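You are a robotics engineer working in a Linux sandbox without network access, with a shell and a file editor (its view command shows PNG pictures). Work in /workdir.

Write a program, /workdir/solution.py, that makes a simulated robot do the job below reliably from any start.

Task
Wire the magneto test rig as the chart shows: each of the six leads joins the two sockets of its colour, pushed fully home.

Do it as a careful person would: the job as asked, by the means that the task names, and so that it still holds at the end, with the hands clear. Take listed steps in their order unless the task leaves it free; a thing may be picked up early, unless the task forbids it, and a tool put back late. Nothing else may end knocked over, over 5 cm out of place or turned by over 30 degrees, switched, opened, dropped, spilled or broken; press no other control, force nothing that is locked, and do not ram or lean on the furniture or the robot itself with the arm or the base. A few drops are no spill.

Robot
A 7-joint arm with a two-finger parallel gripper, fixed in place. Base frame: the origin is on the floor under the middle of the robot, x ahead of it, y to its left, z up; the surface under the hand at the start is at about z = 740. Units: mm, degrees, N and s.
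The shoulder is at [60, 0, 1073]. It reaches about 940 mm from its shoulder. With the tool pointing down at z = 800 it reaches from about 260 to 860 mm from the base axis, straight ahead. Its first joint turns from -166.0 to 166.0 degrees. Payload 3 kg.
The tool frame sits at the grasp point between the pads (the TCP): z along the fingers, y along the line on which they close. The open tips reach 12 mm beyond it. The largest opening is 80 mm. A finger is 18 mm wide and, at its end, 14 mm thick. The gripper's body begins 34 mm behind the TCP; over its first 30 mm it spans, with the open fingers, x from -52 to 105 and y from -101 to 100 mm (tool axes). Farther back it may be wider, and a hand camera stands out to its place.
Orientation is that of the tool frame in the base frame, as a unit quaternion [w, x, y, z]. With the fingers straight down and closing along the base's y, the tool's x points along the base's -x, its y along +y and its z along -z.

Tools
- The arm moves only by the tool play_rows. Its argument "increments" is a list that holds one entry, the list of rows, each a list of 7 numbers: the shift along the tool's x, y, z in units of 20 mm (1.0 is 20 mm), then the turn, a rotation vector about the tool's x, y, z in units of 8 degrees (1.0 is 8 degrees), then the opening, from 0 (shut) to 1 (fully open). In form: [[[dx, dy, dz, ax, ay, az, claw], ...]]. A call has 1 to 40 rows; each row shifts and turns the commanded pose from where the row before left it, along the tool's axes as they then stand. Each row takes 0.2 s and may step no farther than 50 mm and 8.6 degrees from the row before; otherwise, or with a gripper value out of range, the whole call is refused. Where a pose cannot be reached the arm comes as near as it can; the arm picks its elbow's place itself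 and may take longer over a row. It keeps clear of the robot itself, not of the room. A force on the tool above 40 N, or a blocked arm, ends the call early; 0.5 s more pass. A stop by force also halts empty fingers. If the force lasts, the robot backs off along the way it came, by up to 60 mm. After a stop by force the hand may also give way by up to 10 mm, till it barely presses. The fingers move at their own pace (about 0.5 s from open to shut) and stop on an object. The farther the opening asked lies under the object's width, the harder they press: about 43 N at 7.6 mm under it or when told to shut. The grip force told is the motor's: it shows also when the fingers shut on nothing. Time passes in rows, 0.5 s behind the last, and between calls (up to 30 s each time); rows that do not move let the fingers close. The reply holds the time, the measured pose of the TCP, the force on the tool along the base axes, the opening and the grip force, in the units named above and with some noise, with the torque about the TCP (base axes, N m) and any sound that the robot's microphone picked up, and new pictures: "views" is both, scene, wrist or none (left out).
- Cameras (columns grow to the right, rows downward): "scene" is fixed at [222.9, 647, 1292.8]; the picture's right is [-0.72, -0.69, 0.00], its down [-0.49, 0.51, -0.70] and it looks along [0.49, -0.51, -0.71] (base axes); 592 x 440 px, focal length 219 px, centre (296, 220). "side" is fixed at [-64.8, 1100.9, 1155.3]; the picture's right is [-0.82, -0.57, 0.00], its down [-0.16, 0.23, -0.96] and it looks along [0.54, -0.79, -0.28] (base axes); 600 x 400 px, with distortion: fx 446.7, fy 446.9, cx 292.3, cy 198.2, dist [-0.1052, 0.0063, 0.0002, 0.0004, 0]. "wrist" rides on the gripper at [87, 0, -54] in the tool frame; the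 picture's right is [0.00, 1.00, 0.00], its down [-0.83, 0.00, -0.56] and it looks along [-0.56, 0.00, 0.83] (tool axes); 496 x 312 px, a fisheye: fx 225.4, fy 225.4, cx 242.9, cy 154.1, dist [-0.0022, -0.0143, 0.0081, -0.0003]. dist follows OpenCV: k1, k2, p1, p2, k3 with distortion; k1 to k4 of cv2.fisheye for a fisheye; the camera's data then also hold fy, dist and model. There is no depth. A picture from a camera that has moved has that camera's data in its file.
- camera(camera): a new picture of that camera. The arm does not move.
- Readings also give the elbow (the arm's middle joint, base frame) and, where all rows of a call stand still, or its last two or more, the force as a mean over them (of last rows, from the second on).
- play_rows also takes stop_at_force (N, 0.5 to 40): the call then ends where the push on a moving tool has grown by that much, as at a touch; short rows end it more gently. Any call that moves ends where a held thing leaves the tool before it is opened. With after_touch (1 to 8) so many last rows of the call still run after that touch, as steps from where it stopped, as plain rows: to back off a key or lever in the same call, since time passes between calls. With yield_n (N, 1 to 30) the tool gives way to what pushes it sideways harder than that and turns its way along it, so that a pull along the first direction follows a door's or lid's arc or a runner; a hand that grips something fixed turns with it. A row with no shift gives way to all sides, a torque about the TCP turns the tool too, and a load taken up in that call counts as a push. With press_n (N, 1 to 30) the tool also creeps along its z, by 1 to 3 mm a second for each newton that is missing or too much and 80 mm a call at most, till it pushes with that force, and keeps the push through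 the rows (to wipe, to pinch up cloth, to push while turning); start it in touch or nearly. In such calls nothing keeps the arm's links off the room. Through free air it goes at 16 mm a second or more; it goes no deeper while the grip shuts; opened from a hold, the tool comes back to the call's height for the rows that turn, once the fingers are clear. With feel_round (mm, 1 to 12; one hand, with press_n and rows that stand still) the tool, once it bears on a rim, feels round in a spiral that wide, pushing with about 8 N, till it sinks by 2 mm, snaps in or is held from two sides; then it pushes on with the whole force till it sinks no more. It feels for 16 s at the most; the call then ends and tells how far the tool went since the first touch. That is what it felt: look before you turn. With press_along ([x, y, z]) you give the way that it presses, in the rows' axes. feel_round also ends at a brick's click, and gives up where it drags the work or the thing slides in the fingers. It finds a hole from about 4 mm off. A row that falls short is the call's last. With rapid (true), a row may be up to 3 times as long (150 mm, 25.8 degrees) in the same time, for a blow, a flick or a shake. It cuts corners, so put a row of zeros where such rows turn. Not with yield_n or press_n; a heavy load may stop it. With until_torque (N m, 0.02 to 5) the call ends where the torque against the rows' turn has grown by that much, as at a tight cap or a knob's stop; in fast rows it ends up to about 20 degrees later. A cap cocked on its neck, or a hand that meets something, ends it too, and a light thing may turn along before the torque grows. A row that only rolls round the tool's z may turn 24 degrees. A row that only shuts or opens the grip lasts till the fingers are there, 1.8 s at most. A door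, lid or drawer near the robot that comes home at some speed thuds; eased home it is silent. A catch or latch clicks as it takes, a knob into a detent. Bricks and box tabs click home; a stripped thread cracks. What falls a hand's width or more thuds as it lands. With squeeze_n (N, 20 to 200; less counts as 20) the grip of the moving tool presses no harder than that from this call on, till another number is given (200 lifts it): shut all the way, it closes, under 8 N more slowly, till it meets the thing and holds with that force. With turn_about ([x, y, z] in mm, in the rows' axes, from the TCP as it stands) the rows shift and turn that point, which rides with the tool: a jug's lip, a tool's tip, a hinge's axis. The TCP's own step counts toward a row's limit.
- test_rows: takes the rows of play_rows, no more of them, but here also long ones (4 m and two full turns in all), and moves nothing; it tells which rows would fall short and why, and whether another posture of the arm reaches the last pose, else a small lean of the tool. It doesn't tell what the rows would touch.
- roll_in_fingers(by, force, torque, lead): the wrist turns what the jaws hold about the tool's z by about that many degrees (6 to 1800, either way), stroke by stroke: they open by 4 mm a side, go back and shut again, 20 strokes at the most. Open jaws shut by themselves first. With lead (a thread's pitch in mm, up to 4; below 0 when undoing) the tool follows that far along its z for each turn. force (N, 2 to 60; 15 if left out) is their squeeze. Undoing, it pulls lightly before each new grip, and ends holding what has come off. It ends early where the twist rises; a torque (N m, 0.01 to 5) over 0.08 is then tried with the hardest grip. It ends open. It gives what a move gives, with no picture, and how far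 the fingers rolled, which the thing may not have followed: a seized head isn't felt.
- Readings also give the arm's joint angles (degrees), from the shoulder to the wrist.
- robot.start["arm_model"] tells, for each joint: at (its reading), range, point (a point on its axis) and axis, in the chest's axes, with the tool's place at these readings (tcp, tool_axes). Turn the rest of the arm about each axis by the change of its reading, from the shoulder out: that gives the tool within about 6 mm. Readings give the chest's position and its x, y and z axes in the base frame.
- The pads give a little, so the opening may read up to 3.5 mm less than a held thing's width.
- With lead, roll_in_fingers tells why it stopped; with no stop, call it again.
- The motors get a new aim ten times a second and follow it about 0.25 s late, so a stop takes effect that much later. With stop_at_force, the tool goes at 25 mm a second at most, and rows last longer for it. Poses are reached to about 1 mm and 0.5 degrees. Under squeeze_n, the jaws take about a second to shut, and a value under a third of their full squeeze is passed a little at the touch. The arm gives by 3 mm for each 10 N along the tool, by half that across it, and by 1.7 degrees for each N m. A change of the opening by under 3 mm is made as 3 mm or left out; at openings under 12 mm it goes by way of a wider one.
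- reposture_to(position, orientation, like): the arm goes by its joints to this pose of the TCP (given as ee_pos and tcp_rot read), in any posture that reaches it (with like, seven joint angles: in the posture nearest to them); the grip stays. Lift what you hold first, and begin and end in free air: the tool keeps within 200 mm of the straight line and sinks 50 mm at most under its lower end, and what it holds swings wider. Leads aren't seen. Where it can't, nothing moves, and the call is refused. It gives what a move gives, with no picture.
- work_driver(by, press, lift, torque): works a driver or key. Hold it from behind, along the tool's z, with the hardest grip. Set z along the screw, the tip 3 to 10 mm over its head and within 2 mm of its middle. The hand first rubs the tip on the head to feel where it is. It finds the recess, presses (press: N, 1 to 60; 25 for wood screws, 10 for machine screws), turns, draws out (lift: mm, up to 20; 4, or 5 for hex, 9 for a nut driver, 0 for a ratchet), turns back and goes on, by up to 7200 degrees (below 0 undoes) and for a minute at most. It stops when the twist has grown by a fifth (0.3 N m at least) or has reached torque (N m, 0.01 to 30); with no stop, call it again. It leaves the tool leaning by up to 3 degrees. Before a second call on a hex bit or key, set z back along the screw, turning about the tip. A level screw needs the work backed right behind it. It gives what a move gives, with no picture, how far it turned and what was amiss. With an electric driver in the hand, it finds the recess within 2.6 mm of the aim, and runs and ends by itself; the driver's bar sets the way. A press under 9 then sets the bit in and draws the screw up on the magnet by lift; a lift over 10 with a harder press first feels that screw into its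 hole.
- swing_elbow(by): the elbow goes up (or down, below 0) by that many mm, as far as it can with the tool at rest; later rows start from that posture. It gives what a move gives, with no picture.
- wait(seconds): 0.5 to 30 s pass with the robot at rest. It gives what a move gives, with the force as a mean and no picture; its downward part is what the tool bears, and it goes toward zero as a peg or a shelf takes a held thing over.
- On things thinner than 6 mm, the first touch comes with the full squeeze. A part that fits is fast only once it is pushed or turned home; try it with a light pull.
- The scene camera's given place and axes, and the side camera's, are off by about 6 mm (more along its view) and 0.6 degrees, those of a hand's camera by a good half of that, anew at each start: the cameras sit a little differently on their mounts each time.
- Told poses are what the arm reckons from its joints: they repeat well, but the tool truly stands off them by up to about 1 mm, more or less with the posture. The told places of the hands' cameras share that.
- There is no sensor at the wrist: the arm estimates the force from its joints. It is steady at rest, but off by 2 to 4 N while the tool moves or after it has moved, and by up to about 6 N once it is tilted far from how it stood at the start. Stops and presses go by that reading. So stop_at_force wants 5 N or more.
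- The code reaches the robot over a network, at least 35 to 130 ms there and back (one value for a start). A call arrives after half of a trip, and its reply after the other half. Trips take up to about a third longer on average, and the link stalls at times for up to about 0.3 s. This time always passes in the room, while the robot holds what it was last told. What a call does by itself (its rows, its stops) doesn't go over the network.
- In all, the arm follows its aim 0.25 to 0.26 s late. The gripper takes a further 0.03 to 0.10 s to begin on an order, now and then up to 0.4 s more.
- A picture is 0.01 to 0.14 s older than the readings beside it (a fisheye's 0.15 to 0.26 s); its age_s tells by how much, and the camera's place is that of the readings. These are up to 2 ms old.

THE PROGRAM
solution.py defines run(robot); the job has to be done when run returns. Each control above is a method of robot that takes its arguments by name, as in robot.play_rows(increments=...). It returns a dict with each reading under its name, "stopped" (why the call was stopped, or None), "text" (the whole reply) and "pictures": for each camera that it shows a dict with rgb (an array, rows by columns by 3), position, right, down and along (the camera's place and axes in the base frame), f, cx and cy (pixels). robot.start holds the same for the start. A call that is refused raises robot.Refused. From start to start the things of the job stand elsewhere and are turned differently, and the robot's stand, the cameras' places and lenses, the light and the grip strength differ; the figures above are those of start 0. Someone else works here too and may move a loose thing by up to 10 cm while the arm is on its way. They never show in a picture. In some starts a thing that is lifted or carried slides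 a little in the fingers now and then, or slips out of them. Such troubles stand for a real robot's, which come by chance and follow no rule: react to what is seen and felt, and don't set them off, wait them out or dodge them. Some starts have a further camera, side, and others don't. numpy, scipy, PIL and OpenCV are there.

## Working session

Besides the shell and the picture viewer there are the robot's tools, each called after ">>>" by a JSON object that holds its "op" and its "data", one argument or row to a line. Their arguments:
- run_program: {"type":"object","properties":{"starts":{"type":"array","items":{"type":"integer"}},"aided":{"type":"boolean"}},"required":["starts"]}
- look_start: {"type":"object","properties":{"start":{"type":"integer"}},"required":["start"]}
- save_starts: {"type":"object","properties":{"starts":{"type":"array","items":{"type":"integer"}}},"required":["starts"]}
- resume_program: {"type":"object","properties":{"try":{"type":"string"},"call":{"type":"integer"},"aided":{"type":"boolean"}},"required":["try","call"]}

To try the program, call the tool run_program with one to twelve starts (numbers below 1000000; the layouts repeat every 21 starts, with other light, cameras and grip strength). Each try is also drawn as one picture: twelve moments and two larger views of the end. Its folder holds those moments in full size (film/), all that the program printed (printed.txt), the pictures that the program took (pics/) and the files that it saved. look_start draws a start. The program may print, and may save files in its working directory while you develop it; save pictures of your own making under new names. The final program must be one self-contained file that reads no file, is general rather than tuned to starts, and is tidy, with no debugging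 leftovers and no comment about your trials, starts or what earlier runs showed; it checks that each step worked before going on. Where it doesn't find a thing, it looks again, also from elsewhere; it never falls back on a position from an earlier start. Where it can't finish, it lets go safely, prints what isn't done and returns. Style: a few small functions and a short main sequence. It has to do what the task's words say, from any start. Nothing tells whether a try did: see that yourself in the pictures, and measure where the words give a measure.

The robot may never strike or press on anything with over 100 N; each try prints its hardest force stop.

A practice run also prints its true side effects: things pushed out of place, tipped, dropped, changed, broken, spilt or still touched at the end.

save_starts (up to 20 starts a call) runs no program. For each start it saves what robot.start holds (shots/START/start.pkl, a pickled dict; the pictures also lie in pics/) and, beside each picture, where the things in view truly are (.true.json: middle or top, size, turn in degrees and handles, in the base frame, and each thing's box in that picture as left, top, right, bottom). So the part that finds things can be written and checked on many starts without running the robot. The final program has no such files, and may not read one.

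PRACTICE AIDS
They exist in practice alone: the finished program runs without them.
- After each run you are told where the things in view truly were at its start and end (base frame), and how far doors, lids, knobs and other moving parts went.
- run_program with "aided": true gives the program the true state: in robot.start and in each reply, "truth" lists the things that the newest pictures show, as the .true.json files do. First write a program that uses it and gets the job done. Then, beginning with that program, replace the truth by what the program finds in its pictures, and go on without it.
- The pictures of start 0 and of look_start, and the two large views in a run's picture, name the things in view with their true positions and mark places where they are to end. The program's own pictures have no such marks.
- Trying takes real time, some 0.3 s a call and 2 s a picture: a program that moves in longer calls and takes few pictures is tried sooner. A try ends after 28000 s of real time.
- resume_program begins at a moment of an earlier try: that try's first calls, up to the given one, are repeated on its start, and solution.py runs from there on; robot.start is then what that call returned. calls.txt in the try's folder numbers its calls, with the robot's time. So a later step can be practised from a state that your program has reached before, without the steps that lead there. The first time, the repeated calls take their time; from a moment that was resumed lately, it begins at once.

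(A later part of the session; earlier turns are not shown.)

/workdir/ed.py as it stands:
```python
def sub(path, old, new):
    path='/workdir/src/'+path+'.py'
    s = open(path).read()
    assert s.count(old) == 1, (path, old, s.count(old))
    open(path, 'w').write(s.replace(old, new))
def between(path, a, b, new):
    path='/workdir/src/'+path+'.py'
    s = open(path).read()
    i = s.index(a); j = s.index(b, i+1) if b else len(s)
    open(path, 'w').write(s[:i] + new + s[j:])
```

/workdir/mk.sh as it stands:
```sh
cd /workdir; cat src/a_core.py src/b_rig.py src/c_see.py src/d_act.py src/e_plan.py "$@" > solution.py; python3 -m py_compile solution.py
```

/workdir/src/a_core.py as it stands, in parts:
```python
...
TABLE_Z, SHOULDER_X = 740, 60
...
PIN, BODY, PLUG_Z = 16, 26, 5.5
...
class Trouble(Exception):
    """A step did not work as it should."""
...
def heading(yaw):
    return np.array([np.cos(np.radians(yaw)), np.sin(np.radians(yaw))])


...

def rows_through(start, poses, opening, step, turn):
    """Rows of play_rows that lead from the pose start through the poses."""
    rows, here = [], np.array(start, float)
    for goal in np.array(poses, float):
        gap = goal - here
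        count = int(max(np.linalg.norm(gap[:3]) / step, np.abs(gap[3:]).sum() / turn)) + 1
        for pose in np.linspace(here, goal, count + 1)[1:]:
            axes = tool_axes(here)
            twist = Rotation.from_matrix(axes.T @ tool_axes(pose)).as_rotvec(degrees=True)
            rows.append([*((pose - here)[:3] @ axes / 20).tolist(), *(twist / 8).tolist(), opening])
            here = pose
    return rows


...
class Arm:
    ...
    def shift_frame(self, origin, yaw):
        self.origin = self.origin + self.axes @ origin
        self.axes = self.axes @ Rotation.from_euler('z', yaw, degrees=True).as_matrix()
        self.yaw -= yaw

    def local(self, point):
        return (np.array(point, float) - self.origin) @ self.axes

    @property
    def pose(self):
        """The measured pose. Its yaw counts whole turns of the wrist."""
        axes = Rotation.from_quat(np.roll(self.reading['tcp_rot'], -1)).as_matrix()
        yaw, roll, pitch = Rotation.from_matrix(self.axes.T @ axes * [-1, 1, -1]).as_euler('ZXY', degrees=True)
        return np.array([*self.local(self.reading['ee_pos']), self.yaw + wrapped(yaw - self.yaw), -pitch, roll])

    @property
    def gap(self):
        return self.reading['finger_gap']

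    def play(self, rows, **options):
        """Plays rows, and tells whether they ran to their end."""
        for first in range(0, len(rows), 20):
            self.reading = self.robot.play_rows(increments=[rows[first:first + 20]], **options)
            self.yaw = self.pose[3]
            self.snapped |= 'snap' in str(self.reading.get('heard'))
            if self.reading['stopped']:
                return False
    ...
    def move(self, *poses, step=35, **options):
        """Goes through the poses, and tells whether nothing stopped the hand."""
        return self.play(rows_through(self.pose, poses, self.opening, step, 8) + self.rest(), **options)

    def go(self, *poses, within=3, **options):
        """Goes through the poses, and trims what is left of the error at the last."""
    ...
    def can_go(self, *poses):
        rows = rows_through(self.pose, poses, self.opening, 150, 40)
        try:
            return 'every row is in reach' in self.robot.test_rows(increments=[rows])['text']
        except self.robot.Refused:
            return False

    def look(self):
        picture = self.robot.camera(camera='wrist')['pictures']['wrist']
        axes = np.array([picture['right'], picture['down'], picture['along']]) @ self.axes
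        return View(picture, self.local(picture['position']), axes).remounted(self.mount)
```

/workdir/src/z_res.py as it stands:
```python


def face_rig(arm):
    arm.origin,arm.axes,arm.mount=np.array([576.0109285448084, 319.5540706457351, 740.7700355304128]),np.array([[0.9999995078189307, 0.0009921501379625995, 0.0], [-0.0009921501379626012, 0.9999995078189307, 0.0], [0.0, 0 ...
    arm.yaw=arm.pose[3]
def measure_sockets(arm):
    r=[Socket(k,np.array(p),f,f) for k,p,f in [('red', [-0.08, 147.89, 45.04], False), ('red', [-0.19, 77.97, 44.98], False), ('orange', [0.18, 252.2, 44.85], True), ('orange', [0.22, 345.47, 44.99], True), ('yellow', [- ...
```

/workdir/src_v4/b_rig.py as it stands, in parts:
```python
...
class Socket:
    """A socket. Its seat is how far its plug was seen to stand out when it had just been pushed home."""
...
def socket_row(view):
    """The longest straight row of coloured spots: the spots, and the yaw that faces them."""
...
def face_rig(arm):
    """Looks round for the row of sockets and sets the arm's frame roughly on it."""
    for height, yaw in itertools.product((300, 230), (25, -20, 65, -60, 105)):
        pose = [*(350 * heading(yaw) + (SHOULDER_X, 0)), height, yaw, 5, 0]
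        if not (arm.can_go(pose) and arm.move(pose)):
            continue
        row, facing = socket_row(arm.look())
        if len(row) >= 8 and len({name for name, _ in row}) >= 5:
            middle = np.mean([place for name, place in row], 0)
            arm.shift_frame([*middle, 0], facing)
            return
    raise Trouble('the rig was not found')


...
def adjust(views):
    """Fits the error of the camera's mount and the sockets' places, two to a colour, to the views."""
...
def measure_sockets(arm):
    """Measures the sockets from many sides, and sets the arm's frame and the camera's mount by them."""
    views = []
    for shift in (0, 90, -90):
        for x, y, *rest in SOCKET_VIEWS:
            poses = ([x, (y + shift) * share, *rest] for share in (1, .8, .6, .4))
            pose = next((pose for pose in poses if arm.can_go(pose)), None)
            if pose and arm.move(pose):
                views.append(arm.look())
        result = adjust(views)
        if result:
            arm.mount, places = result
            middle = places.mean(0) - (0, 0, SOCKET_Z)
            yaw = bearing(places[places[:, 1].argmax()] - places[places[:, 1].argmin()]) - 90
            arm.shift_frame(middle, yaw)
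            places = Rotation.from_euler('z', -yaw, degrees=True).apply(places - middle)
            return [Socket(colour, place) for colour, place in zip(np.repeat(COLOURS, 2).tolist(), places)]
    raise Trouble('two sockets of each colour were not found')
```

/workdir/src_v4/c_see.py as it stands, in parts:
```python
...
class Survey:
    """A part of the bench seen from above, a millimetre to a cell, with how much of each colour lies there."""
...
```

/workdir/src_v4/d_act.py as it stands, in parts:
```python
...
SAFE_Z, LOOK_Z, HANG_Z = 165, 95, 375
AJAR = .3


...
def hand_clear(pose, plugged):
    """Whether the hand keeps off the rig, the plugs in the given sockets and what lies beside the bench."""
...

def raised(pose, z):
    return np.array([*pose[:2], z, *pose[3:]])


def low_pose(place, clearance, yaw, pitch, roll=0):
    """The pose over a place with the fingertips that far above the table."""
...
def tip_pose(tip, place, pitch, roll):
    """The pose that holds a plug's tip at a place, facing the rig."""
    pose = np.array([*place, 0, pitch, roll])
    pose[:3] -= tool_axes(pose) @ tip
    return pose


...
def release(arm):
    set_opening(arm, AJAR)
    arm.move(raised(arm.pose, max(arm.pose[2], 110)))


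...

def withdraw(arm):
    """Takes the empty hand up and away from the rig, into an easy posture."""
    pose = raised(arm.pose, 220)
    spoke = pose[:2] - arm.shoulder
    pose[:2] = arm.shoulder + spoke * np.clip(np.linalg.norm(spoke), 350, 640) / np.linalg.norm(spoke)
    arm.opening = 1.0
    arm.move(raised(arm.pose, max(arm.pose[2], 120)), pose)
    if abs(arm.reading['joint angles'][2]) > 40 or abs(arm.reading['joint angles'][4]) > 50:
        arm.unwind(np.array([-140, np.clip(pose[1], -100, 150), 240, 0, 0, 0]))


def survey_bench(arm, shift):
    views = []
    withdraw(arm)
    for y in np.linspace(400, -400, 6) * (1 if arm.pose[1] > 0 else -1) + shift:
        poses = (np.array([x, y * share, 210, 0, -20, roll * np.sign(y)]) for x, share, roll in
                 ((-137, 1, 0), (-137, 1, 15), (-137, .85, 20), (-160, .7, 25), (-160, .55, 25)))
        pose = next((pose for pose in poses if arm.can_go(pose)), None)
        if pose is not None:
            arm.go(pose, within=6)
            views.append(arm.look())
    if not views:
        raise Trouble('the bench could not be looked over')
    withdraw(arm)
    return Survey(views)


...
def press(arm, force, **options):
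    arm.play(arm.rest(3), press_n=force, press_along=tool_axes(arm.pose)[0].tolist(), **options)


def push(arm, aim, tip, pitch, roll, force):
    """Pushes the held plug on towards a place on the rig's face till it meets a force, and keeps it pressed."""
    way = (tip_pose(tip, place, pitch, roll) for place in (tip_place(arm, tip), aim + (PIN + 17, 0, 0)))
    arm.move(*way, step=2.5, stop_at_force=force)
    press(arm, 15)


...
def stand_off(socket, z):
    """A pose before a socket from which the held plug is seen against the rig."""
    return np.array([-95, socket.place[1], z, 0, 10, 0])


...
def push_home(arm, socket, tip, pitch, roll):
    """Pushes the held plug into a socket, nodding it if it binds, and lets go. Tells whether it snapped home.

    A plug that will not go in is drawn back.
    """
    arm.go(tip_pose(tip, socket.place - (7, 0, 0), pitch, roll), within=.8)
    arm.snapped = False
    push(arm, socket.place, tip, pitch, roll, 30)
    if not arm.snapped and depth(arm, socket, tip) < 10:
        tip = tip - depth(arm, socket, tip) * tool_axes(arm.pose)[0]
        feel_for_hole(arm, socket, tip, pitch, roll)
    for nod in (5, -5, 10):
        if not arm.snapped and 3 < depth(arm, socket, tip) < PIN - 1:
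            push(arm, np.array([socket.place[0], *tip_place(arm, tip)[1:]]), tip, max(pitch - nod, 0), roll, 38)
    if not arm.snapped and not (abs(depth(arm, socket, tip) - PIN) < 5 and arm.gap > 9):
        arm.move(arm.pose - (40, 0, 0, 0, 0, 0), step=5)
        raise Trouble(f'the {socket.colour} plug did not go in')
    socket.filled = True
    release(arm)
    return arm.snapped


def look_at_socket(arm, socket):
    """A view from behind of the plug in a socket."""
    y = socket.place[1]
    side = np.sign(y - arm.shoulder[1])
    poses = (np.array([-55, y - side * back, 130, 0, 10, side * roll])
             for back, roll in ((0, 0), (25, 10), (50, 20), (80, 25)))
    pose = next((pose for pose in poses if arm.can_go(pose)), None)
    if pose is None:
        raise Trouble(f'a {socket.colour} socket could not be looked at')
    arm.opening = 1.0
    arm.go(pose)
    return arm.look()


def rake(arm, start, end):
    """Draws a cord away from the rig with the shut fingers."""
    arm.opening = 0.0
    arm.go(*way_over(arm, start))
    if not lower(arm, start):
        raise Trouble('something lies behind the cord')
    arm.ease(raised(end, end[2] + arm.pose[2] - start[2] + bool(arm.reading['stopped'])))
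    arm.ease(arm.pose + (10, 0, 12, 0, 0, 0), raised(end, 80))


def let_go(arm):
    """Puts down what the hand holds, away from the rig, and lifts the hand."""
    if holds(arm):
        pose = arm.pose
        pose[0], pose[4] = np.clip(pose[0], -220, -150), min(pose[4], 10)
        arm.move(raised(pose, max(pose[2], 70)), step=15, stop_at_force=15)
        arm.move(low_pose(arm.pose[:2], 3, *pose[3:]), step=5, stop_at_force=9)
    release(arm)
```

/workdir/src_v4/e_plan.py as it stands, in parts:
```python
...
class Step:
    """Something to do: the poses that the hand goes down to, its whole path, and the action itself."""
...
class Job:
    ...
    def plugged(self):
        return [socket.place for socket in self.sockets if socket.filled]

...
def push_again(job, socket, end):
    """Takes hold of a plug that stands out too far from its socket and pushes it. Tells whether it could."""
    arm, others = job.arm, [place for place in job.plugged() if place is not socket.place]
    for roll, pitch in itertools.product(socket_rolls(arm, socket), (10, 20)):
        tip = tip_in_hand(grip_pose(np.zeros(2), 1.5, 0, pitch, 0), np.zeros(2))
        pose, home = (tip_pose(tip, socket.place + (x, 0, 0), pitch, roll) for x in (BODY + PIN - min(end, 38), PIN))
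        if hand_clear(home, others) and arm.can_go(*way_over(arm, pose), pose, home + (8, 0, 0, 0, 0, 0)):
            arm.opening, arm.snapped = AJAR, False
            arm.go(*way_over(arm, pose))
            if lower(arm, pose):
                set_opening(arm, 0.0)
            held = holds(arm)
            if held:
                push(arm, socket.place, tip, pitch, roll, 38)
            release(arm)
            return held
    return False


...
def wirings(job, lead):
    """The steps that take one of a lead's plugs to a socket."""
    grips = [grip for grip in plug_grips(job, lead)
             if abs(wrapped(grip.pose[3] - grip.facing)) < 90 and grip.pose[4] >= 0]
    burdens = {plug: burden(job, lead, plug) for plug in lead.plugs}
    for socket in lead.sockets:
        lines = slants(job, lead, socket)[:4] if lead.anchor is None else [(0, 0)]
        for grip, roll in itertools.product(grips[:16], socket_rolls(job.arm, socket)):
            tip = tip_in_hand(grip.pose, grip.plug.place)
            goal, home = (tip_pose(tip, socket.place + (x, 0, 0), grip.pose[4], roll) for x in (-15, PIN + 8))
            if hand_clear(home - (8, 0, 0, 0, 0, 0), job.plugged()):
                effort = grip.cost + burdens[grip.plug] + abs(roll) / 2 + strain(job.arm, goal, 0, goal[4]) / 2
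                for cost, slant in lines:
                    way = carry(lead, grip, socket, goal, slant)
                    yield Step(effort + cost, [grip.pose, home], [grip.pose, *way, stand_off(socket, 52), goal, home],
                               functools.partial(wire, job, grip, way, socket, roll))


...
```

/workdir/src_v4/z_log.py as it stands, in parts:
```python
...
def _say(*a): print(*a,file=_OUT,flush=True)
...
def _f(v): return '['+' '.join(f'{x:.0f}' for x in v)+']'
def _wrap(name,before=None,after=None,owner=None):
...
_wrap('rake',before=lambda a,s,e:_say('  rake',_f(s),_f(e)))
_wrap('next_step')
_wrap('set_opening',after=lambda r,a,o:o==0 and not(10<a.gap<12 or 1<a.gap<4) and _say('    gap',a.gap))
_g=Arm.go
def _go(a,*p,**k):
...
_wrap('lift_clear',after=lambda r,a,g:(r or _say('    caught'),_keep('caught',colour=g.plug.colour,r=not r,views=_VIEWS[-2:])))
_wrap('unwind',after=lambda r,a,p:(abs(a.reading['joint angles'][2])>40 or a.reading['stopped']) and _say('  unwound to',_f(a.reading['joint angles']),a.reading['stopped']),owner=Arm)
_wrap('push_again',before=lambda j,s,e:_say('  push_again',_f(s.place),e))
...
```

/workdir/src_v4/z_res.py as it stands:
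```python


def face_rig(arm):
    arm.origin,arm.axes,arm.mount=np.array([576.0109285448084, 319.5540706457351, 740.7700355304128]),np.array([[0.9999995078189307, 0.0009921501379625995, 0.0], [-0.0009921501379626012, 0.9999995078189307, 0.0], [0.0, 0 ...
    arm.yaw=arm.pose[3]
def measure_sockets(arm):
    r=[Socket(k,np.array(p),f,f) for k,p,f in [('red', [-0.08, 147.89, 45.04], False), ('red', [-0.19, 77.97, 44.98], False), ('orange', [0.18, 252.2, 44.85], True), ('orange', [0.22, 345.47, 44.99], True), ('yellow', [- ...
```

View /workdir/v/a.png

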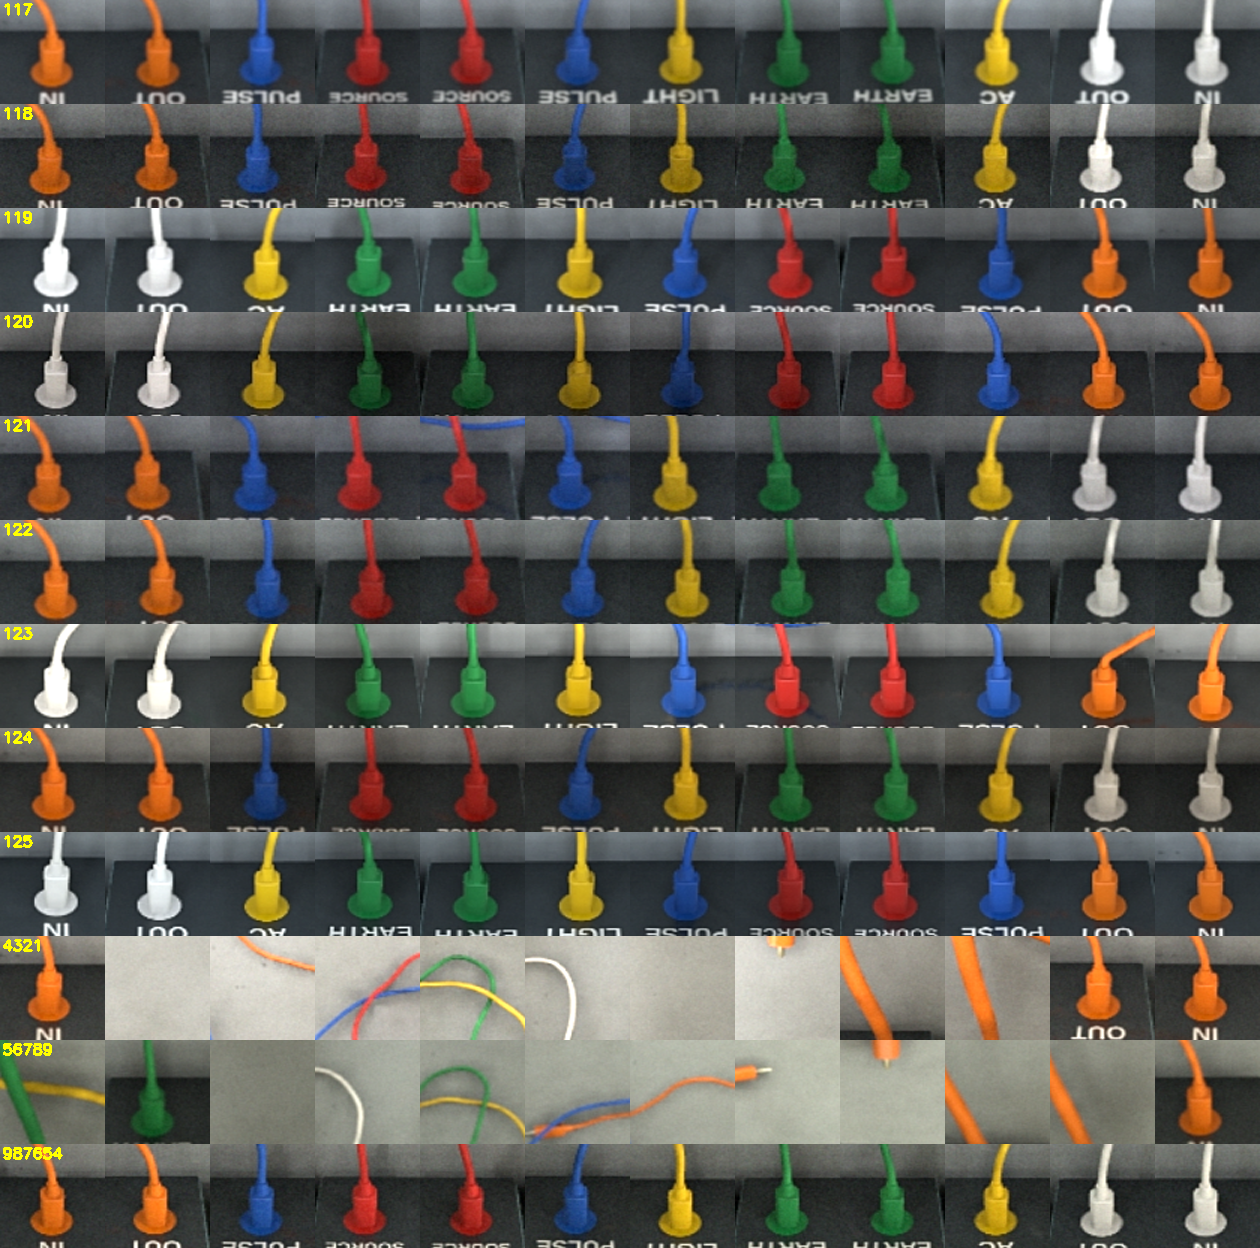

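```bash
cd /workdir && grep -h "wire .* roll" runs/0{26,27,30,31,36,37}_*/trace.txt | grep -v "roll -\?0.0" | awk '{print $2,$3,$5}' | sort | uniq -c; for r in 036_start68 037_start89 037_start79 037_start80 037_start82 036_start75 036_start70; do echo $r $(grep -h "wire \(orange 34\|white -34\)" runs/$r/trace.txt | cut -c8-30); done; sed -n 786,802p runs/039_start120/calls.txt
```

```text
      1 orange 345 12.0
      4 orange 345 6.0
      1 orange 346 6.0
      1 orange 347 6.0
036_start68 white -345 roll -0.0 sl orange 345 roll 0.0 sla
037_start89 white -345 roll -0.0 sl orange 347 roll 6.0 sla
037_start79 white -345 roll -0.0 sl orange 345 roll 0.0 sla
037_start80 orange 345 roll 0.0 sla white -345 roll -0.0 sl
037_start82 white -344 roll -0.0 sl orange 346 roll 0.0 sla
036_start75 white -344 roll -0.0 sl orange 346 roll 0.0 sla
036_start70 white -345 roll -0.0 sl orange 345 roll 0.0 sla
786 1237.6 s play_rows
787 1239.6 s play_rows
788 1240.8 s play_rows
789 1241.0 s camera
790 1243.7 s play_rows
791 1243.8 s camera
792 1244.0 s test_rows
793 1245.4 s play_rows
794 1248.9 s play_rows
795 1250.1 s play_rows
796 1252.2 s play_rows
797 1253.6 s play_rows
798 1253.7 s test_rows
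799 1255.2 s play_rows
800 1255.3 s camera
801 1257.1 s play_rows
802 1257.2 s test_rows
```

```bash
cd /workdir && python3 - <<'E'
from ed import *
sub('a_core','''    @property
    def shoulder(self):''','''    @property
    def stretched(self):
        """Whether the elbow is straight or past it, where no rows can draw the hand back."""
        return self.reading['joint angles'][3] < 30

    @property
    def twisted(self):
        return abs(self.reading['joint angles'][2]) > 40 or abs(self.reading['joint angles'][4]) > 50

    @property
    def shoulder(self):''')
sub('d_act','''def withdraw(arm):
    """Takes the empty hand up and away from the rig, into an easy posture."""
''','''def withdraw(arm, afresh=False):
    """Takes the empty hand up and away from the rig, into an easy posture."""
''')
sub('d_act','''    arm.move(raised(arm.pose, max(arm.pose[2], 120)), pose)
    if abs(arm.reading['joint angles'][2]) > 40 or abs(arm.reading['joint angles'][4]) > 50:
''','''    if arm.stretched:
        arm.move(raised(arm.pose, 220), step=15)
    else:
        arm.move(raised(arm.pose, max(arm.pose[2], 120)), pose)
    if afresh or arm.stretched or arm.twisted:
''')
sub('d_act','''    """A view from behind of the plug in a socket."""
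''','''    """A view from behind of the plug in a socket."""
    if arm.stretched:
        withdraw(arm)
''')
sub('d_act',"raise Trouble(f'a {socket.colour} socket could not be looked at')","raise Trouble(f'the {socket.colour} socket could not be looked at')")
sub('d_act',"AJAR = .3\n","AJAR, OVERTRAVEL = .3, 17\n")
sub('d_act',"aim + (PIN + 17, 0, 0)","aim + (PIN + OVERTRAVEL, 0, 0)")
sub('e_plan',"pose, home + (8, 0, 0, 0, 0, 0)):","pose, home + (OVERTRAVEL, 0, 0, 0, 0, 0)):")
sub('e_plan','''            goal, home = (tip_pose(tip, socket.place + (x, 0, 0), grip.pose[4], roll) for x in (-15, PIN + 8))
            if hand_clear(home - (8, 0, 0, 0, 0, 0), job.plugged()):
''','''            goal, home, beyond = (tip_pose(tip, socket.place + (x, 0, 0), grip.pose[4], roll)
                                  for x in (-15, PIN, PIN + OVERTRAVEL))
            if hand_clear(home, job.plugged()):
''')
sub('e_plan',"Step(effort + cost, [grip.pose, home], [grip.pose, *way, stand_off(socket, 52), goal, home],","Step(effort + cost, [grip.pose, beyond], [grip.pose, *way, stand_off(socket, 52), beyond],")
sub('e_plan','''            let_go(arm)
    withdraw(arm)
''','''            let_go(arm)
            withdraw(arm, afresh=True)
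    withdraw(arm)
''')
E
sh mk.sh; awk 'length>120' solution.py; cat src/a_core.py > solution.py; cat >> solution.py <<'E'
def run(robot):
    r=robot.start
    def show(r):
        c=robot.camera(camera='scene')
        print(r['clock'],r['ee_pos'], r['contact_force'], r['finger_gap'], str(r.get('stopped'))[:60], r.get('heard'),[t['centre'] for t in c.get('truth',[]) if t['name']=='yellow plug'])
    show(r)
    ax=Rotation.from_quat(np.roll(r['tcp_rot'],-1)).as_matrix()
    for n,cnt in ((15,3),(15,3),(22,3),(30,5)):
        r=robot.play_rows(increments=[[[0,0,0,0,0,0,0]]*cnt],press_n=n,press_along=ax[0].tolist()); show(r)
    r=robot.play_rows(increments=[[[0,0,0,0,0,0,.3]]*3]); show(r)
E
```

```text
(no output)
```

>>> {"op": "resume_program", "data": {
  "try": "039_start120",
  "call": 794,
  "aided": true
}}

```text
start 120: the program ran to its end; ended at 1257 s after 11 calls; force stops 4, the hardest at 46 N; side effects: none; picture: runs/042_start120/film.png
truly, at the start (base frame, mm): orange lead middle [397.0, 521.0, 742.0]; orange plug middle [418.0, 685.0, 746.0], turned 86.0 degrees; orange plug middle [392.0, 357.0, 746.0], turned 122.0 degrees; blue lead middle [410.0, 521.0, 744.0]; blue plug middle [373.0, 681.0, 746.0], turned 102.0 degrees; blue plug middle [451.0, 361.0, 746.0], turned 19.0 degrees; red lead middle [326.0, 559.0, 742.0]; red plug middle [322.0, 724.0, 746.0], turned 19.0 degrees; red plug middle [330.0, 394.0, 746.0], turned 27.0 degrees; yellow lead middle [256.0, 128.0, 742.0]; yellow plug middle [261.0, 293.0, 746.0], turned 164.0 degrees; yellow plug middle [251.0, -37.0, 746.0], turned 165.0 degrees; green lead middle [414.0, -46.0, 744.0]; green plug middle [489.0, 101.0, 746.0], turned -123.0 degrees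; green plug middle [355.0, -199.0, 746.0], turned 164.0 degrees; white lead middle [451.0, 65.0, 742.0]
truly, at the end (base frame, mm): orange lead middle [456.0, 534.0, 762.0]; orange plug middle [516.0, 615.0, 785.0], turned -83.0 degrees; orange plug middle [516.0, 522.0, 785.0], turned 77.0 degrees; blue lead middle [444.0, 375.0, 765.0]; blue plug middle [516.0, 470.0, 785.0], turned 19.0 degrees; blue plug middle [516.0, 296.0, 785.0], turned -90.0 degrees; red lead middle [429.0, 389.0, 764.0]; red plug middle [516.0, 348.0, 785.0], turned -25.0 degrees; red plug middle [516.0, 418.0, 785.0], turned 45.0 degrees; yellow lead middle [389.0, 146.0, 754.0]; yellow plug middle [340.0, 289.0, 747.0], turned -92.0 degrees; yellow plug middle [516.0, 70.0, 785.0], turned 174.0 degrees; green lead middle [429.0, 163.0, 763.0]; green plug middle [516.0, 122.0, 785.0], turned -25.0 degrees; green plug middle [516.0, 192.0, 785.0], turned 144.0 degrees; white lead middle [430.0, -18.0, 763.0]
1248.9 [506.2, 69.8, 793.9] [3.9, 0.1, -2.7] 10.9 stopped in row 14: the force on the tool changed by as much  snap [[340.0, 289.0, 747.0], [515.0, 70.0, 784.0]]
1250.3 [506.2, 70.0, 794.0] [-16.5, 0.7, 0.3] 10.9 None None [[340.0, 289.0, 747.0], [515.0, 70.0, 784.0]]
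1251.6 [506.3, 70.0, 794.0] [-14.5, -0.3, -0.1] 10.9 None None [[340.0, 289.0, 747.0], [515.0, 70.0, 784.0]]
1253.0 [507.2, 69.9, 794.3] [-20.9, 0.6, 2.0] 10.9 None None [[340.0, 289.0, 747.0], [516.0, 70.0, 784.0]]
1254.7 [507.5, 69.9, 794.4] [-28.4, 0.9, 7.0] 10.9 None None [[340.0, 289.0, 747.0], [516.0, 70.0, 785.0]]
1256.7 [507.5, 69.9, 794.4] [-0.1, 0.5, -1.7] 23.9 None None [[340.0, 289.0, 747.0], [516.0, 70.0, 785.0]]
```

```bash
cd /workdir && python3 - <<'E'
from ed import *
sub('d_act',"AJAR, OVERTRAVEL = .3, 17\n","AJAR, OVERTRAVEL, SEATING_FORCE = .3, 17, 26\n")
sub('d_act','''    socket.filled = True
    release(arm)
''','''    socket.filled = True
    press(arm, SEATING_FORCE)
    release(arm)
''')
sub('e_plan','''                push(arm, socket.place, tip, pitch, roll, 38)
''','''                push(arm, socket.place, tip, pitch, roll, 38)
                press(arm, SEATING_FORCE)
''')
sub('z_log',"_wrap('unwind',after=lambda r,a,p:","_wrap('unwind',before=lambda a,p:a.stretched and _say('  stretched',_f(a.pose),_f(a.reading['joint angles'])),after=lambda r,a,p:")
E
python3 - <<'E'
# calibration of a run that had no logger: redo it from that run's own pictures is long, so take the true rig pose
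import numpy as np
c,s=np.cos(np.radians(-45)),np.sin(np.radians(-45))
S=[('red',78),('red',148),('orange',252),('orange',345),('yellow',-26),('yellow',-200),('green',-78),('green',-148),('blue',26),('blue',200),('white',-252),('white',-345)]
fill=lambda k,y: not(k=='red' or y==252)
open('/workdir/src/z_res.py','w').write(f"""

def face_rig(arm):
    arm.origin,arm.axes=np.array([668.6,-215.3,740.5]),np.array([[{c},{-s},0],[{s},{c},0],[0,0,1.]])
    arm.yaw=arm.pose[3]
    look_at_socket(arm,Socket('orange',np.array([0,252,45.])))
    print('after look',arm.pose.round(),arm.reading['joint angles'])
    raise Trouble('end of the trial')
""")
E
sh mk.sh src/z_log.py src/z_res.py
```

```text
(no output)
```

>>> {"op": "resume_program", "data": {
  "try": "039_start56789",
  "call": 468
}}

```text
start 56789: the program ran to its end; ended at 686 s after 5 calls; force stops 0; side effects: none; picture: runs/043_start56789/film.png
truly, at the start (base frame, mm): orange lead middle [740.0, 17.0, 742.0]; orange plug middle [835.0, 151.0, 746.0], turned -78.0 degrees; orange plug middle [649.0, -121.0, 746.0], turned -68.0 degrees; blue lead middle [752.0, 36.0, 744.0]; blue plug middle [902.0, 105.0, 746.0], turned -30.0 degrees; blue plug middle [596.0, -15.0, 746.0], turned 111.0 degrees; red lead middle [615.0, 65.0, 742.0]; red plug middle [709.0, 201.0, 746.0], turned -17.0 degrees; red plug middle [521.0, -71.0, 746.0], turned -9.0 degrees; yellow lead middle [338.0, -369.0, 744.0]; yellow plug middle [429.0, -232.0, 746.0], turned -69.0 degrees; yellow plug middle [251.0, -510.0, 746.0], turned -122.0 degrees; green lead middle [357.0, -396.0, 742.0]; green plug middle [471.0, -280.0, 746.0], turned 141.0 degrees; green plug middle [218.0, -479.0, 746.0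], turned -96.0 degrees; white lead middle [492.0, -292.0, 742.0]
truly, at the end (base frame, mm): orange lead middle [764.0, 58.0, 752.0]; orange plug middle [906.0, 35.0, 785.0], turned -66.0 degrees; orange plug middle [622.0, -11.0, 746.0], turned 128.0 degrees; blue lead middle [691.0, -71.0, 766.0]; blue plug middle [803.0, -68.0, 785.0], turned -139.0 degrees; blue plug middle [680.0, -191.0, 785.0], turned -146.0 degrees; red lead middle [615.0, 65.0, 742.0]; red plug middle [709.0, 201.0, 746.0], turned -9.0 degrees; red plug middle [521.0, -71.0, 746.0], turned -45.0 degrees; yellow lead middle [534.0, -231.0, 763.0]; yellow plug middle [520.0, -351.0, 785.0], turned 73.0 degrees; yellow plug middle [643.0, -228.0, 785.0], turned 58.0 degrees; green lead middle [525.0, -223.0, 763.0]; green plug middle [607.0, -264.0, 785.0], turned 112.0 degrees; green plug middle [557.0, -314.0, 785.0], turned -141.0 degrees; white lead middle [396.0, -353.0, 764.0]
after look [-56. 251. 128.  -0.  10.  -0.] [4.7, 45.4, -4.3, 82.9, -5.9, 45.4, 51.1]
No lead is wired: end of the trial.
```

```bash
cd /workdir && python3 - <<'E'
from ed import *
s=open('src/d_act.py').read()
i=s.index('def withdraw('); j=s.index('def survey_bench(')
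w=s[i:j]; s=s[:i]+s[j:]
r='''def raised(pose, z):
    return np.array([*pose[:2], z, *pose[3:]])


'''
assert r in s; s=s.replace(r,''); open('src/d_act.py','w').write(s)
sub('a_core','def rows_through(',r+'def rows_through(')
a=open('src/a_core.py').read().rstrip('\n')+'\n\n\n'+w+'''def look_from(arm, poses):
    """A view from the first of the poses that is within reach, or None if the hand does not get there."""
    if arm.stretched:
        withdraw(arm)
    pose = next((pose for pose in poses if arm.can_go(pose)), None)
    if pose is None:
        return None
    if not arm.move(pose):
        raise Trouble('the hand was stopped on its way')
    return arm.look() if np.abs(arm.pose - pose).max() < 10 else None


'''
open('src/a_core.py','w').write(a)
sub('b_rig','''        pose = [*(350 * heading(yaw) + (SHOULDER_X, 0)), height, yaw, 5, 0]
        if not (arm.can_go(pose) and arm.move(pose)):
            continue
        row, facing = socket_row(arm.look())
''','''        view = look_from(arm, [[*(350 * heading(yaw) + (SHOULDER_X, 0)), height, yaw, 5, 0]])
        row, facing = socket_row(view) if view else ([], 0)
''')
sub('b_rig','''            poses = ([x, (y + shift) * share, *rest] for share in (1, .8, .6, .4))
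            pose = next((pose for pose in poses if arm.can_go(pose)), None)
            if pose and arm.move(pose):
                views.append(arm.look())
        result = adjust(views)
''','''            views.append(look_from(arm, ([x, (y + shift) * share, *rest] for share in (1, .8, .6, .4))))
        result = adjust([view for view in views if view])
''')
sub('d_act','''        poses = (np.array([x, y * share, 210, 0, -20, roll * np.sign(y)]) for x, share, roll in
                 ((-137, 1, 0), (-137, 1, 15), (-137, .85, 20), (-160, .7, 25), (-160, .55, 25)))
        pose = next((pose for pose in poses if arm.can_go(pose)), None)
        if pose is not None:
            arm.go(pose, within=6)
            views.append(arm.look())
    if not views:
        raise Trouble('the bench could not be looked over')
    withdraw(arm)
    return Survey(views)
''','''        poses = ([x, y * share, 210, 0, -20, roll * np.sign(y)] for x, share, roll in
                 ((-137, 1, 0), (-137, 1, 15), (-137, .85, 20), (-160, .7, 25), (-160, .55, 25)))
        views.append(look_from(arm, poses))
    if not any(views):
        raise Trouble('the bench could not be looked over')
    withdraw(arm)
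    return Survey([view for view in views if view])
''')
between('d_act','def look_at_socket(','def rake(','''def look_at_socket(arm, socket):
    """A view from behind of the plug in a socket."""
    y = socket.place[1]
    side = np.sign(y - arm.shoulder[1])
    arm.opening = 1.0
    view = look_from(arm, ([-55, y - side * back, 130, 0, 10, side * roll]
                           for back, roll in ((0, 0), (25, 10), (50, 20), (80, 25))))
    if not view:
        raise Trouble(f'the {socket.colour} socket could not be looked at')
    return view


''')
sub('z_log',"_wrap('next_step')\n","_wrap('next_step')\n_wrap('look_from',after=lambda r,a,p:r or _say('  no view',_f(a.pose),_f(a.reading['joint angles'])))\n")
E
sh mk.sh; awk 'length>120' solution.py; sed -n '/^def withdraw/,/^# ------/p' solution.py; sh mk.sh src/z_log.py; cp solution.py sol_044.py
```

```text
def withdraw(arm, afresh=False):
    """Takes the empty hand up and away from the rig, into an easy posture."""
    pose = raised(arm.pose, 220)
    spoke = pose[:2] - arm.shoulder
    pose[:2] = arm.shoulder + spoke * np.clip(np.linalg.norm(spoke), 350, 640) / np.linalg.norm(spoke)
    arm.opening = 1.0
    if arm.stretched:
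        arm.move(raised(arm.pose, 220), step=15)
    else:
        arm.move(raised(arm.pose, max(arm.pose[2], 120)), pose)
    if afresh or arm.stretched or arm.twisted:
        arm.unwind(np.array([-140, np.clip(pose[1], -100, 150), 240, 0, 0, 0]))


def look_from(arm, poses):
    """A view from the first of the poses that is within reach, or None if the hand does not get there."""
    if arm.stretched:
        withdraw(arm)
    pose = next((pose for pose in poses if arm.can_go(pose)), None)
    if pose is None:
        return None
    if not arm.move(pose):
        raise Trouble('the hand was stopped on its way')
    return arm.look() if np.abs(arm.pose - pose).max() < 10 else None


# ---------------------------------------------------------------- the rig
```

```bash
cd /workdir && ls && cat mk.sh && wc -l src/*.py solution.py && cmp solution.py sol_044.py && echo same
```

```text
__pycache__
ba0.py
ba1.py
base.py
cal0.pkl
col0.py
dev.py
ed.py
geo.py
hand0.py
land.py
lay.py
mk.sh
pics
res.py
rig0.py
rigs.pkl
runs
shots
show.py
sol_016.py
sol_018.py
sol_026.py
sol_027.py
sol_030.py
sol_031.py
sol_036.py
sol_037.py
sol_038.py
sol_044.py
solution.py
src
src_v1
src_v2
src_v3
src_v4
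start0
t_7.py
t_close.py
t_depth.py
t_end.py
t_held.py
t_held2.py
t_held3.py
t_held4.py
t_hue.py
t_in.py
t_last.py
t_mos.py
t_par.py
t_plan.py
t_rig.py
t_x.py
tile.py
top0.py
tq.sh
tr.py
tr.sh
v
cd /workdir; cat src/a_core.py src/b_rig.py src/c_see.py src/d_act.py src/e_plan.py "$@" > solution.py; python3 -m py_compile solution.py
   235 src/a_core.py
   152 src/b_rig.py
   187 src/c_see.py
   281 src/d_act.py
   376 src/e_plan.py
     8 src/z_exp.py
    76 src/z_log.py
     8 src/z_res.py
  1307 solution.py
  2630 total
same
```

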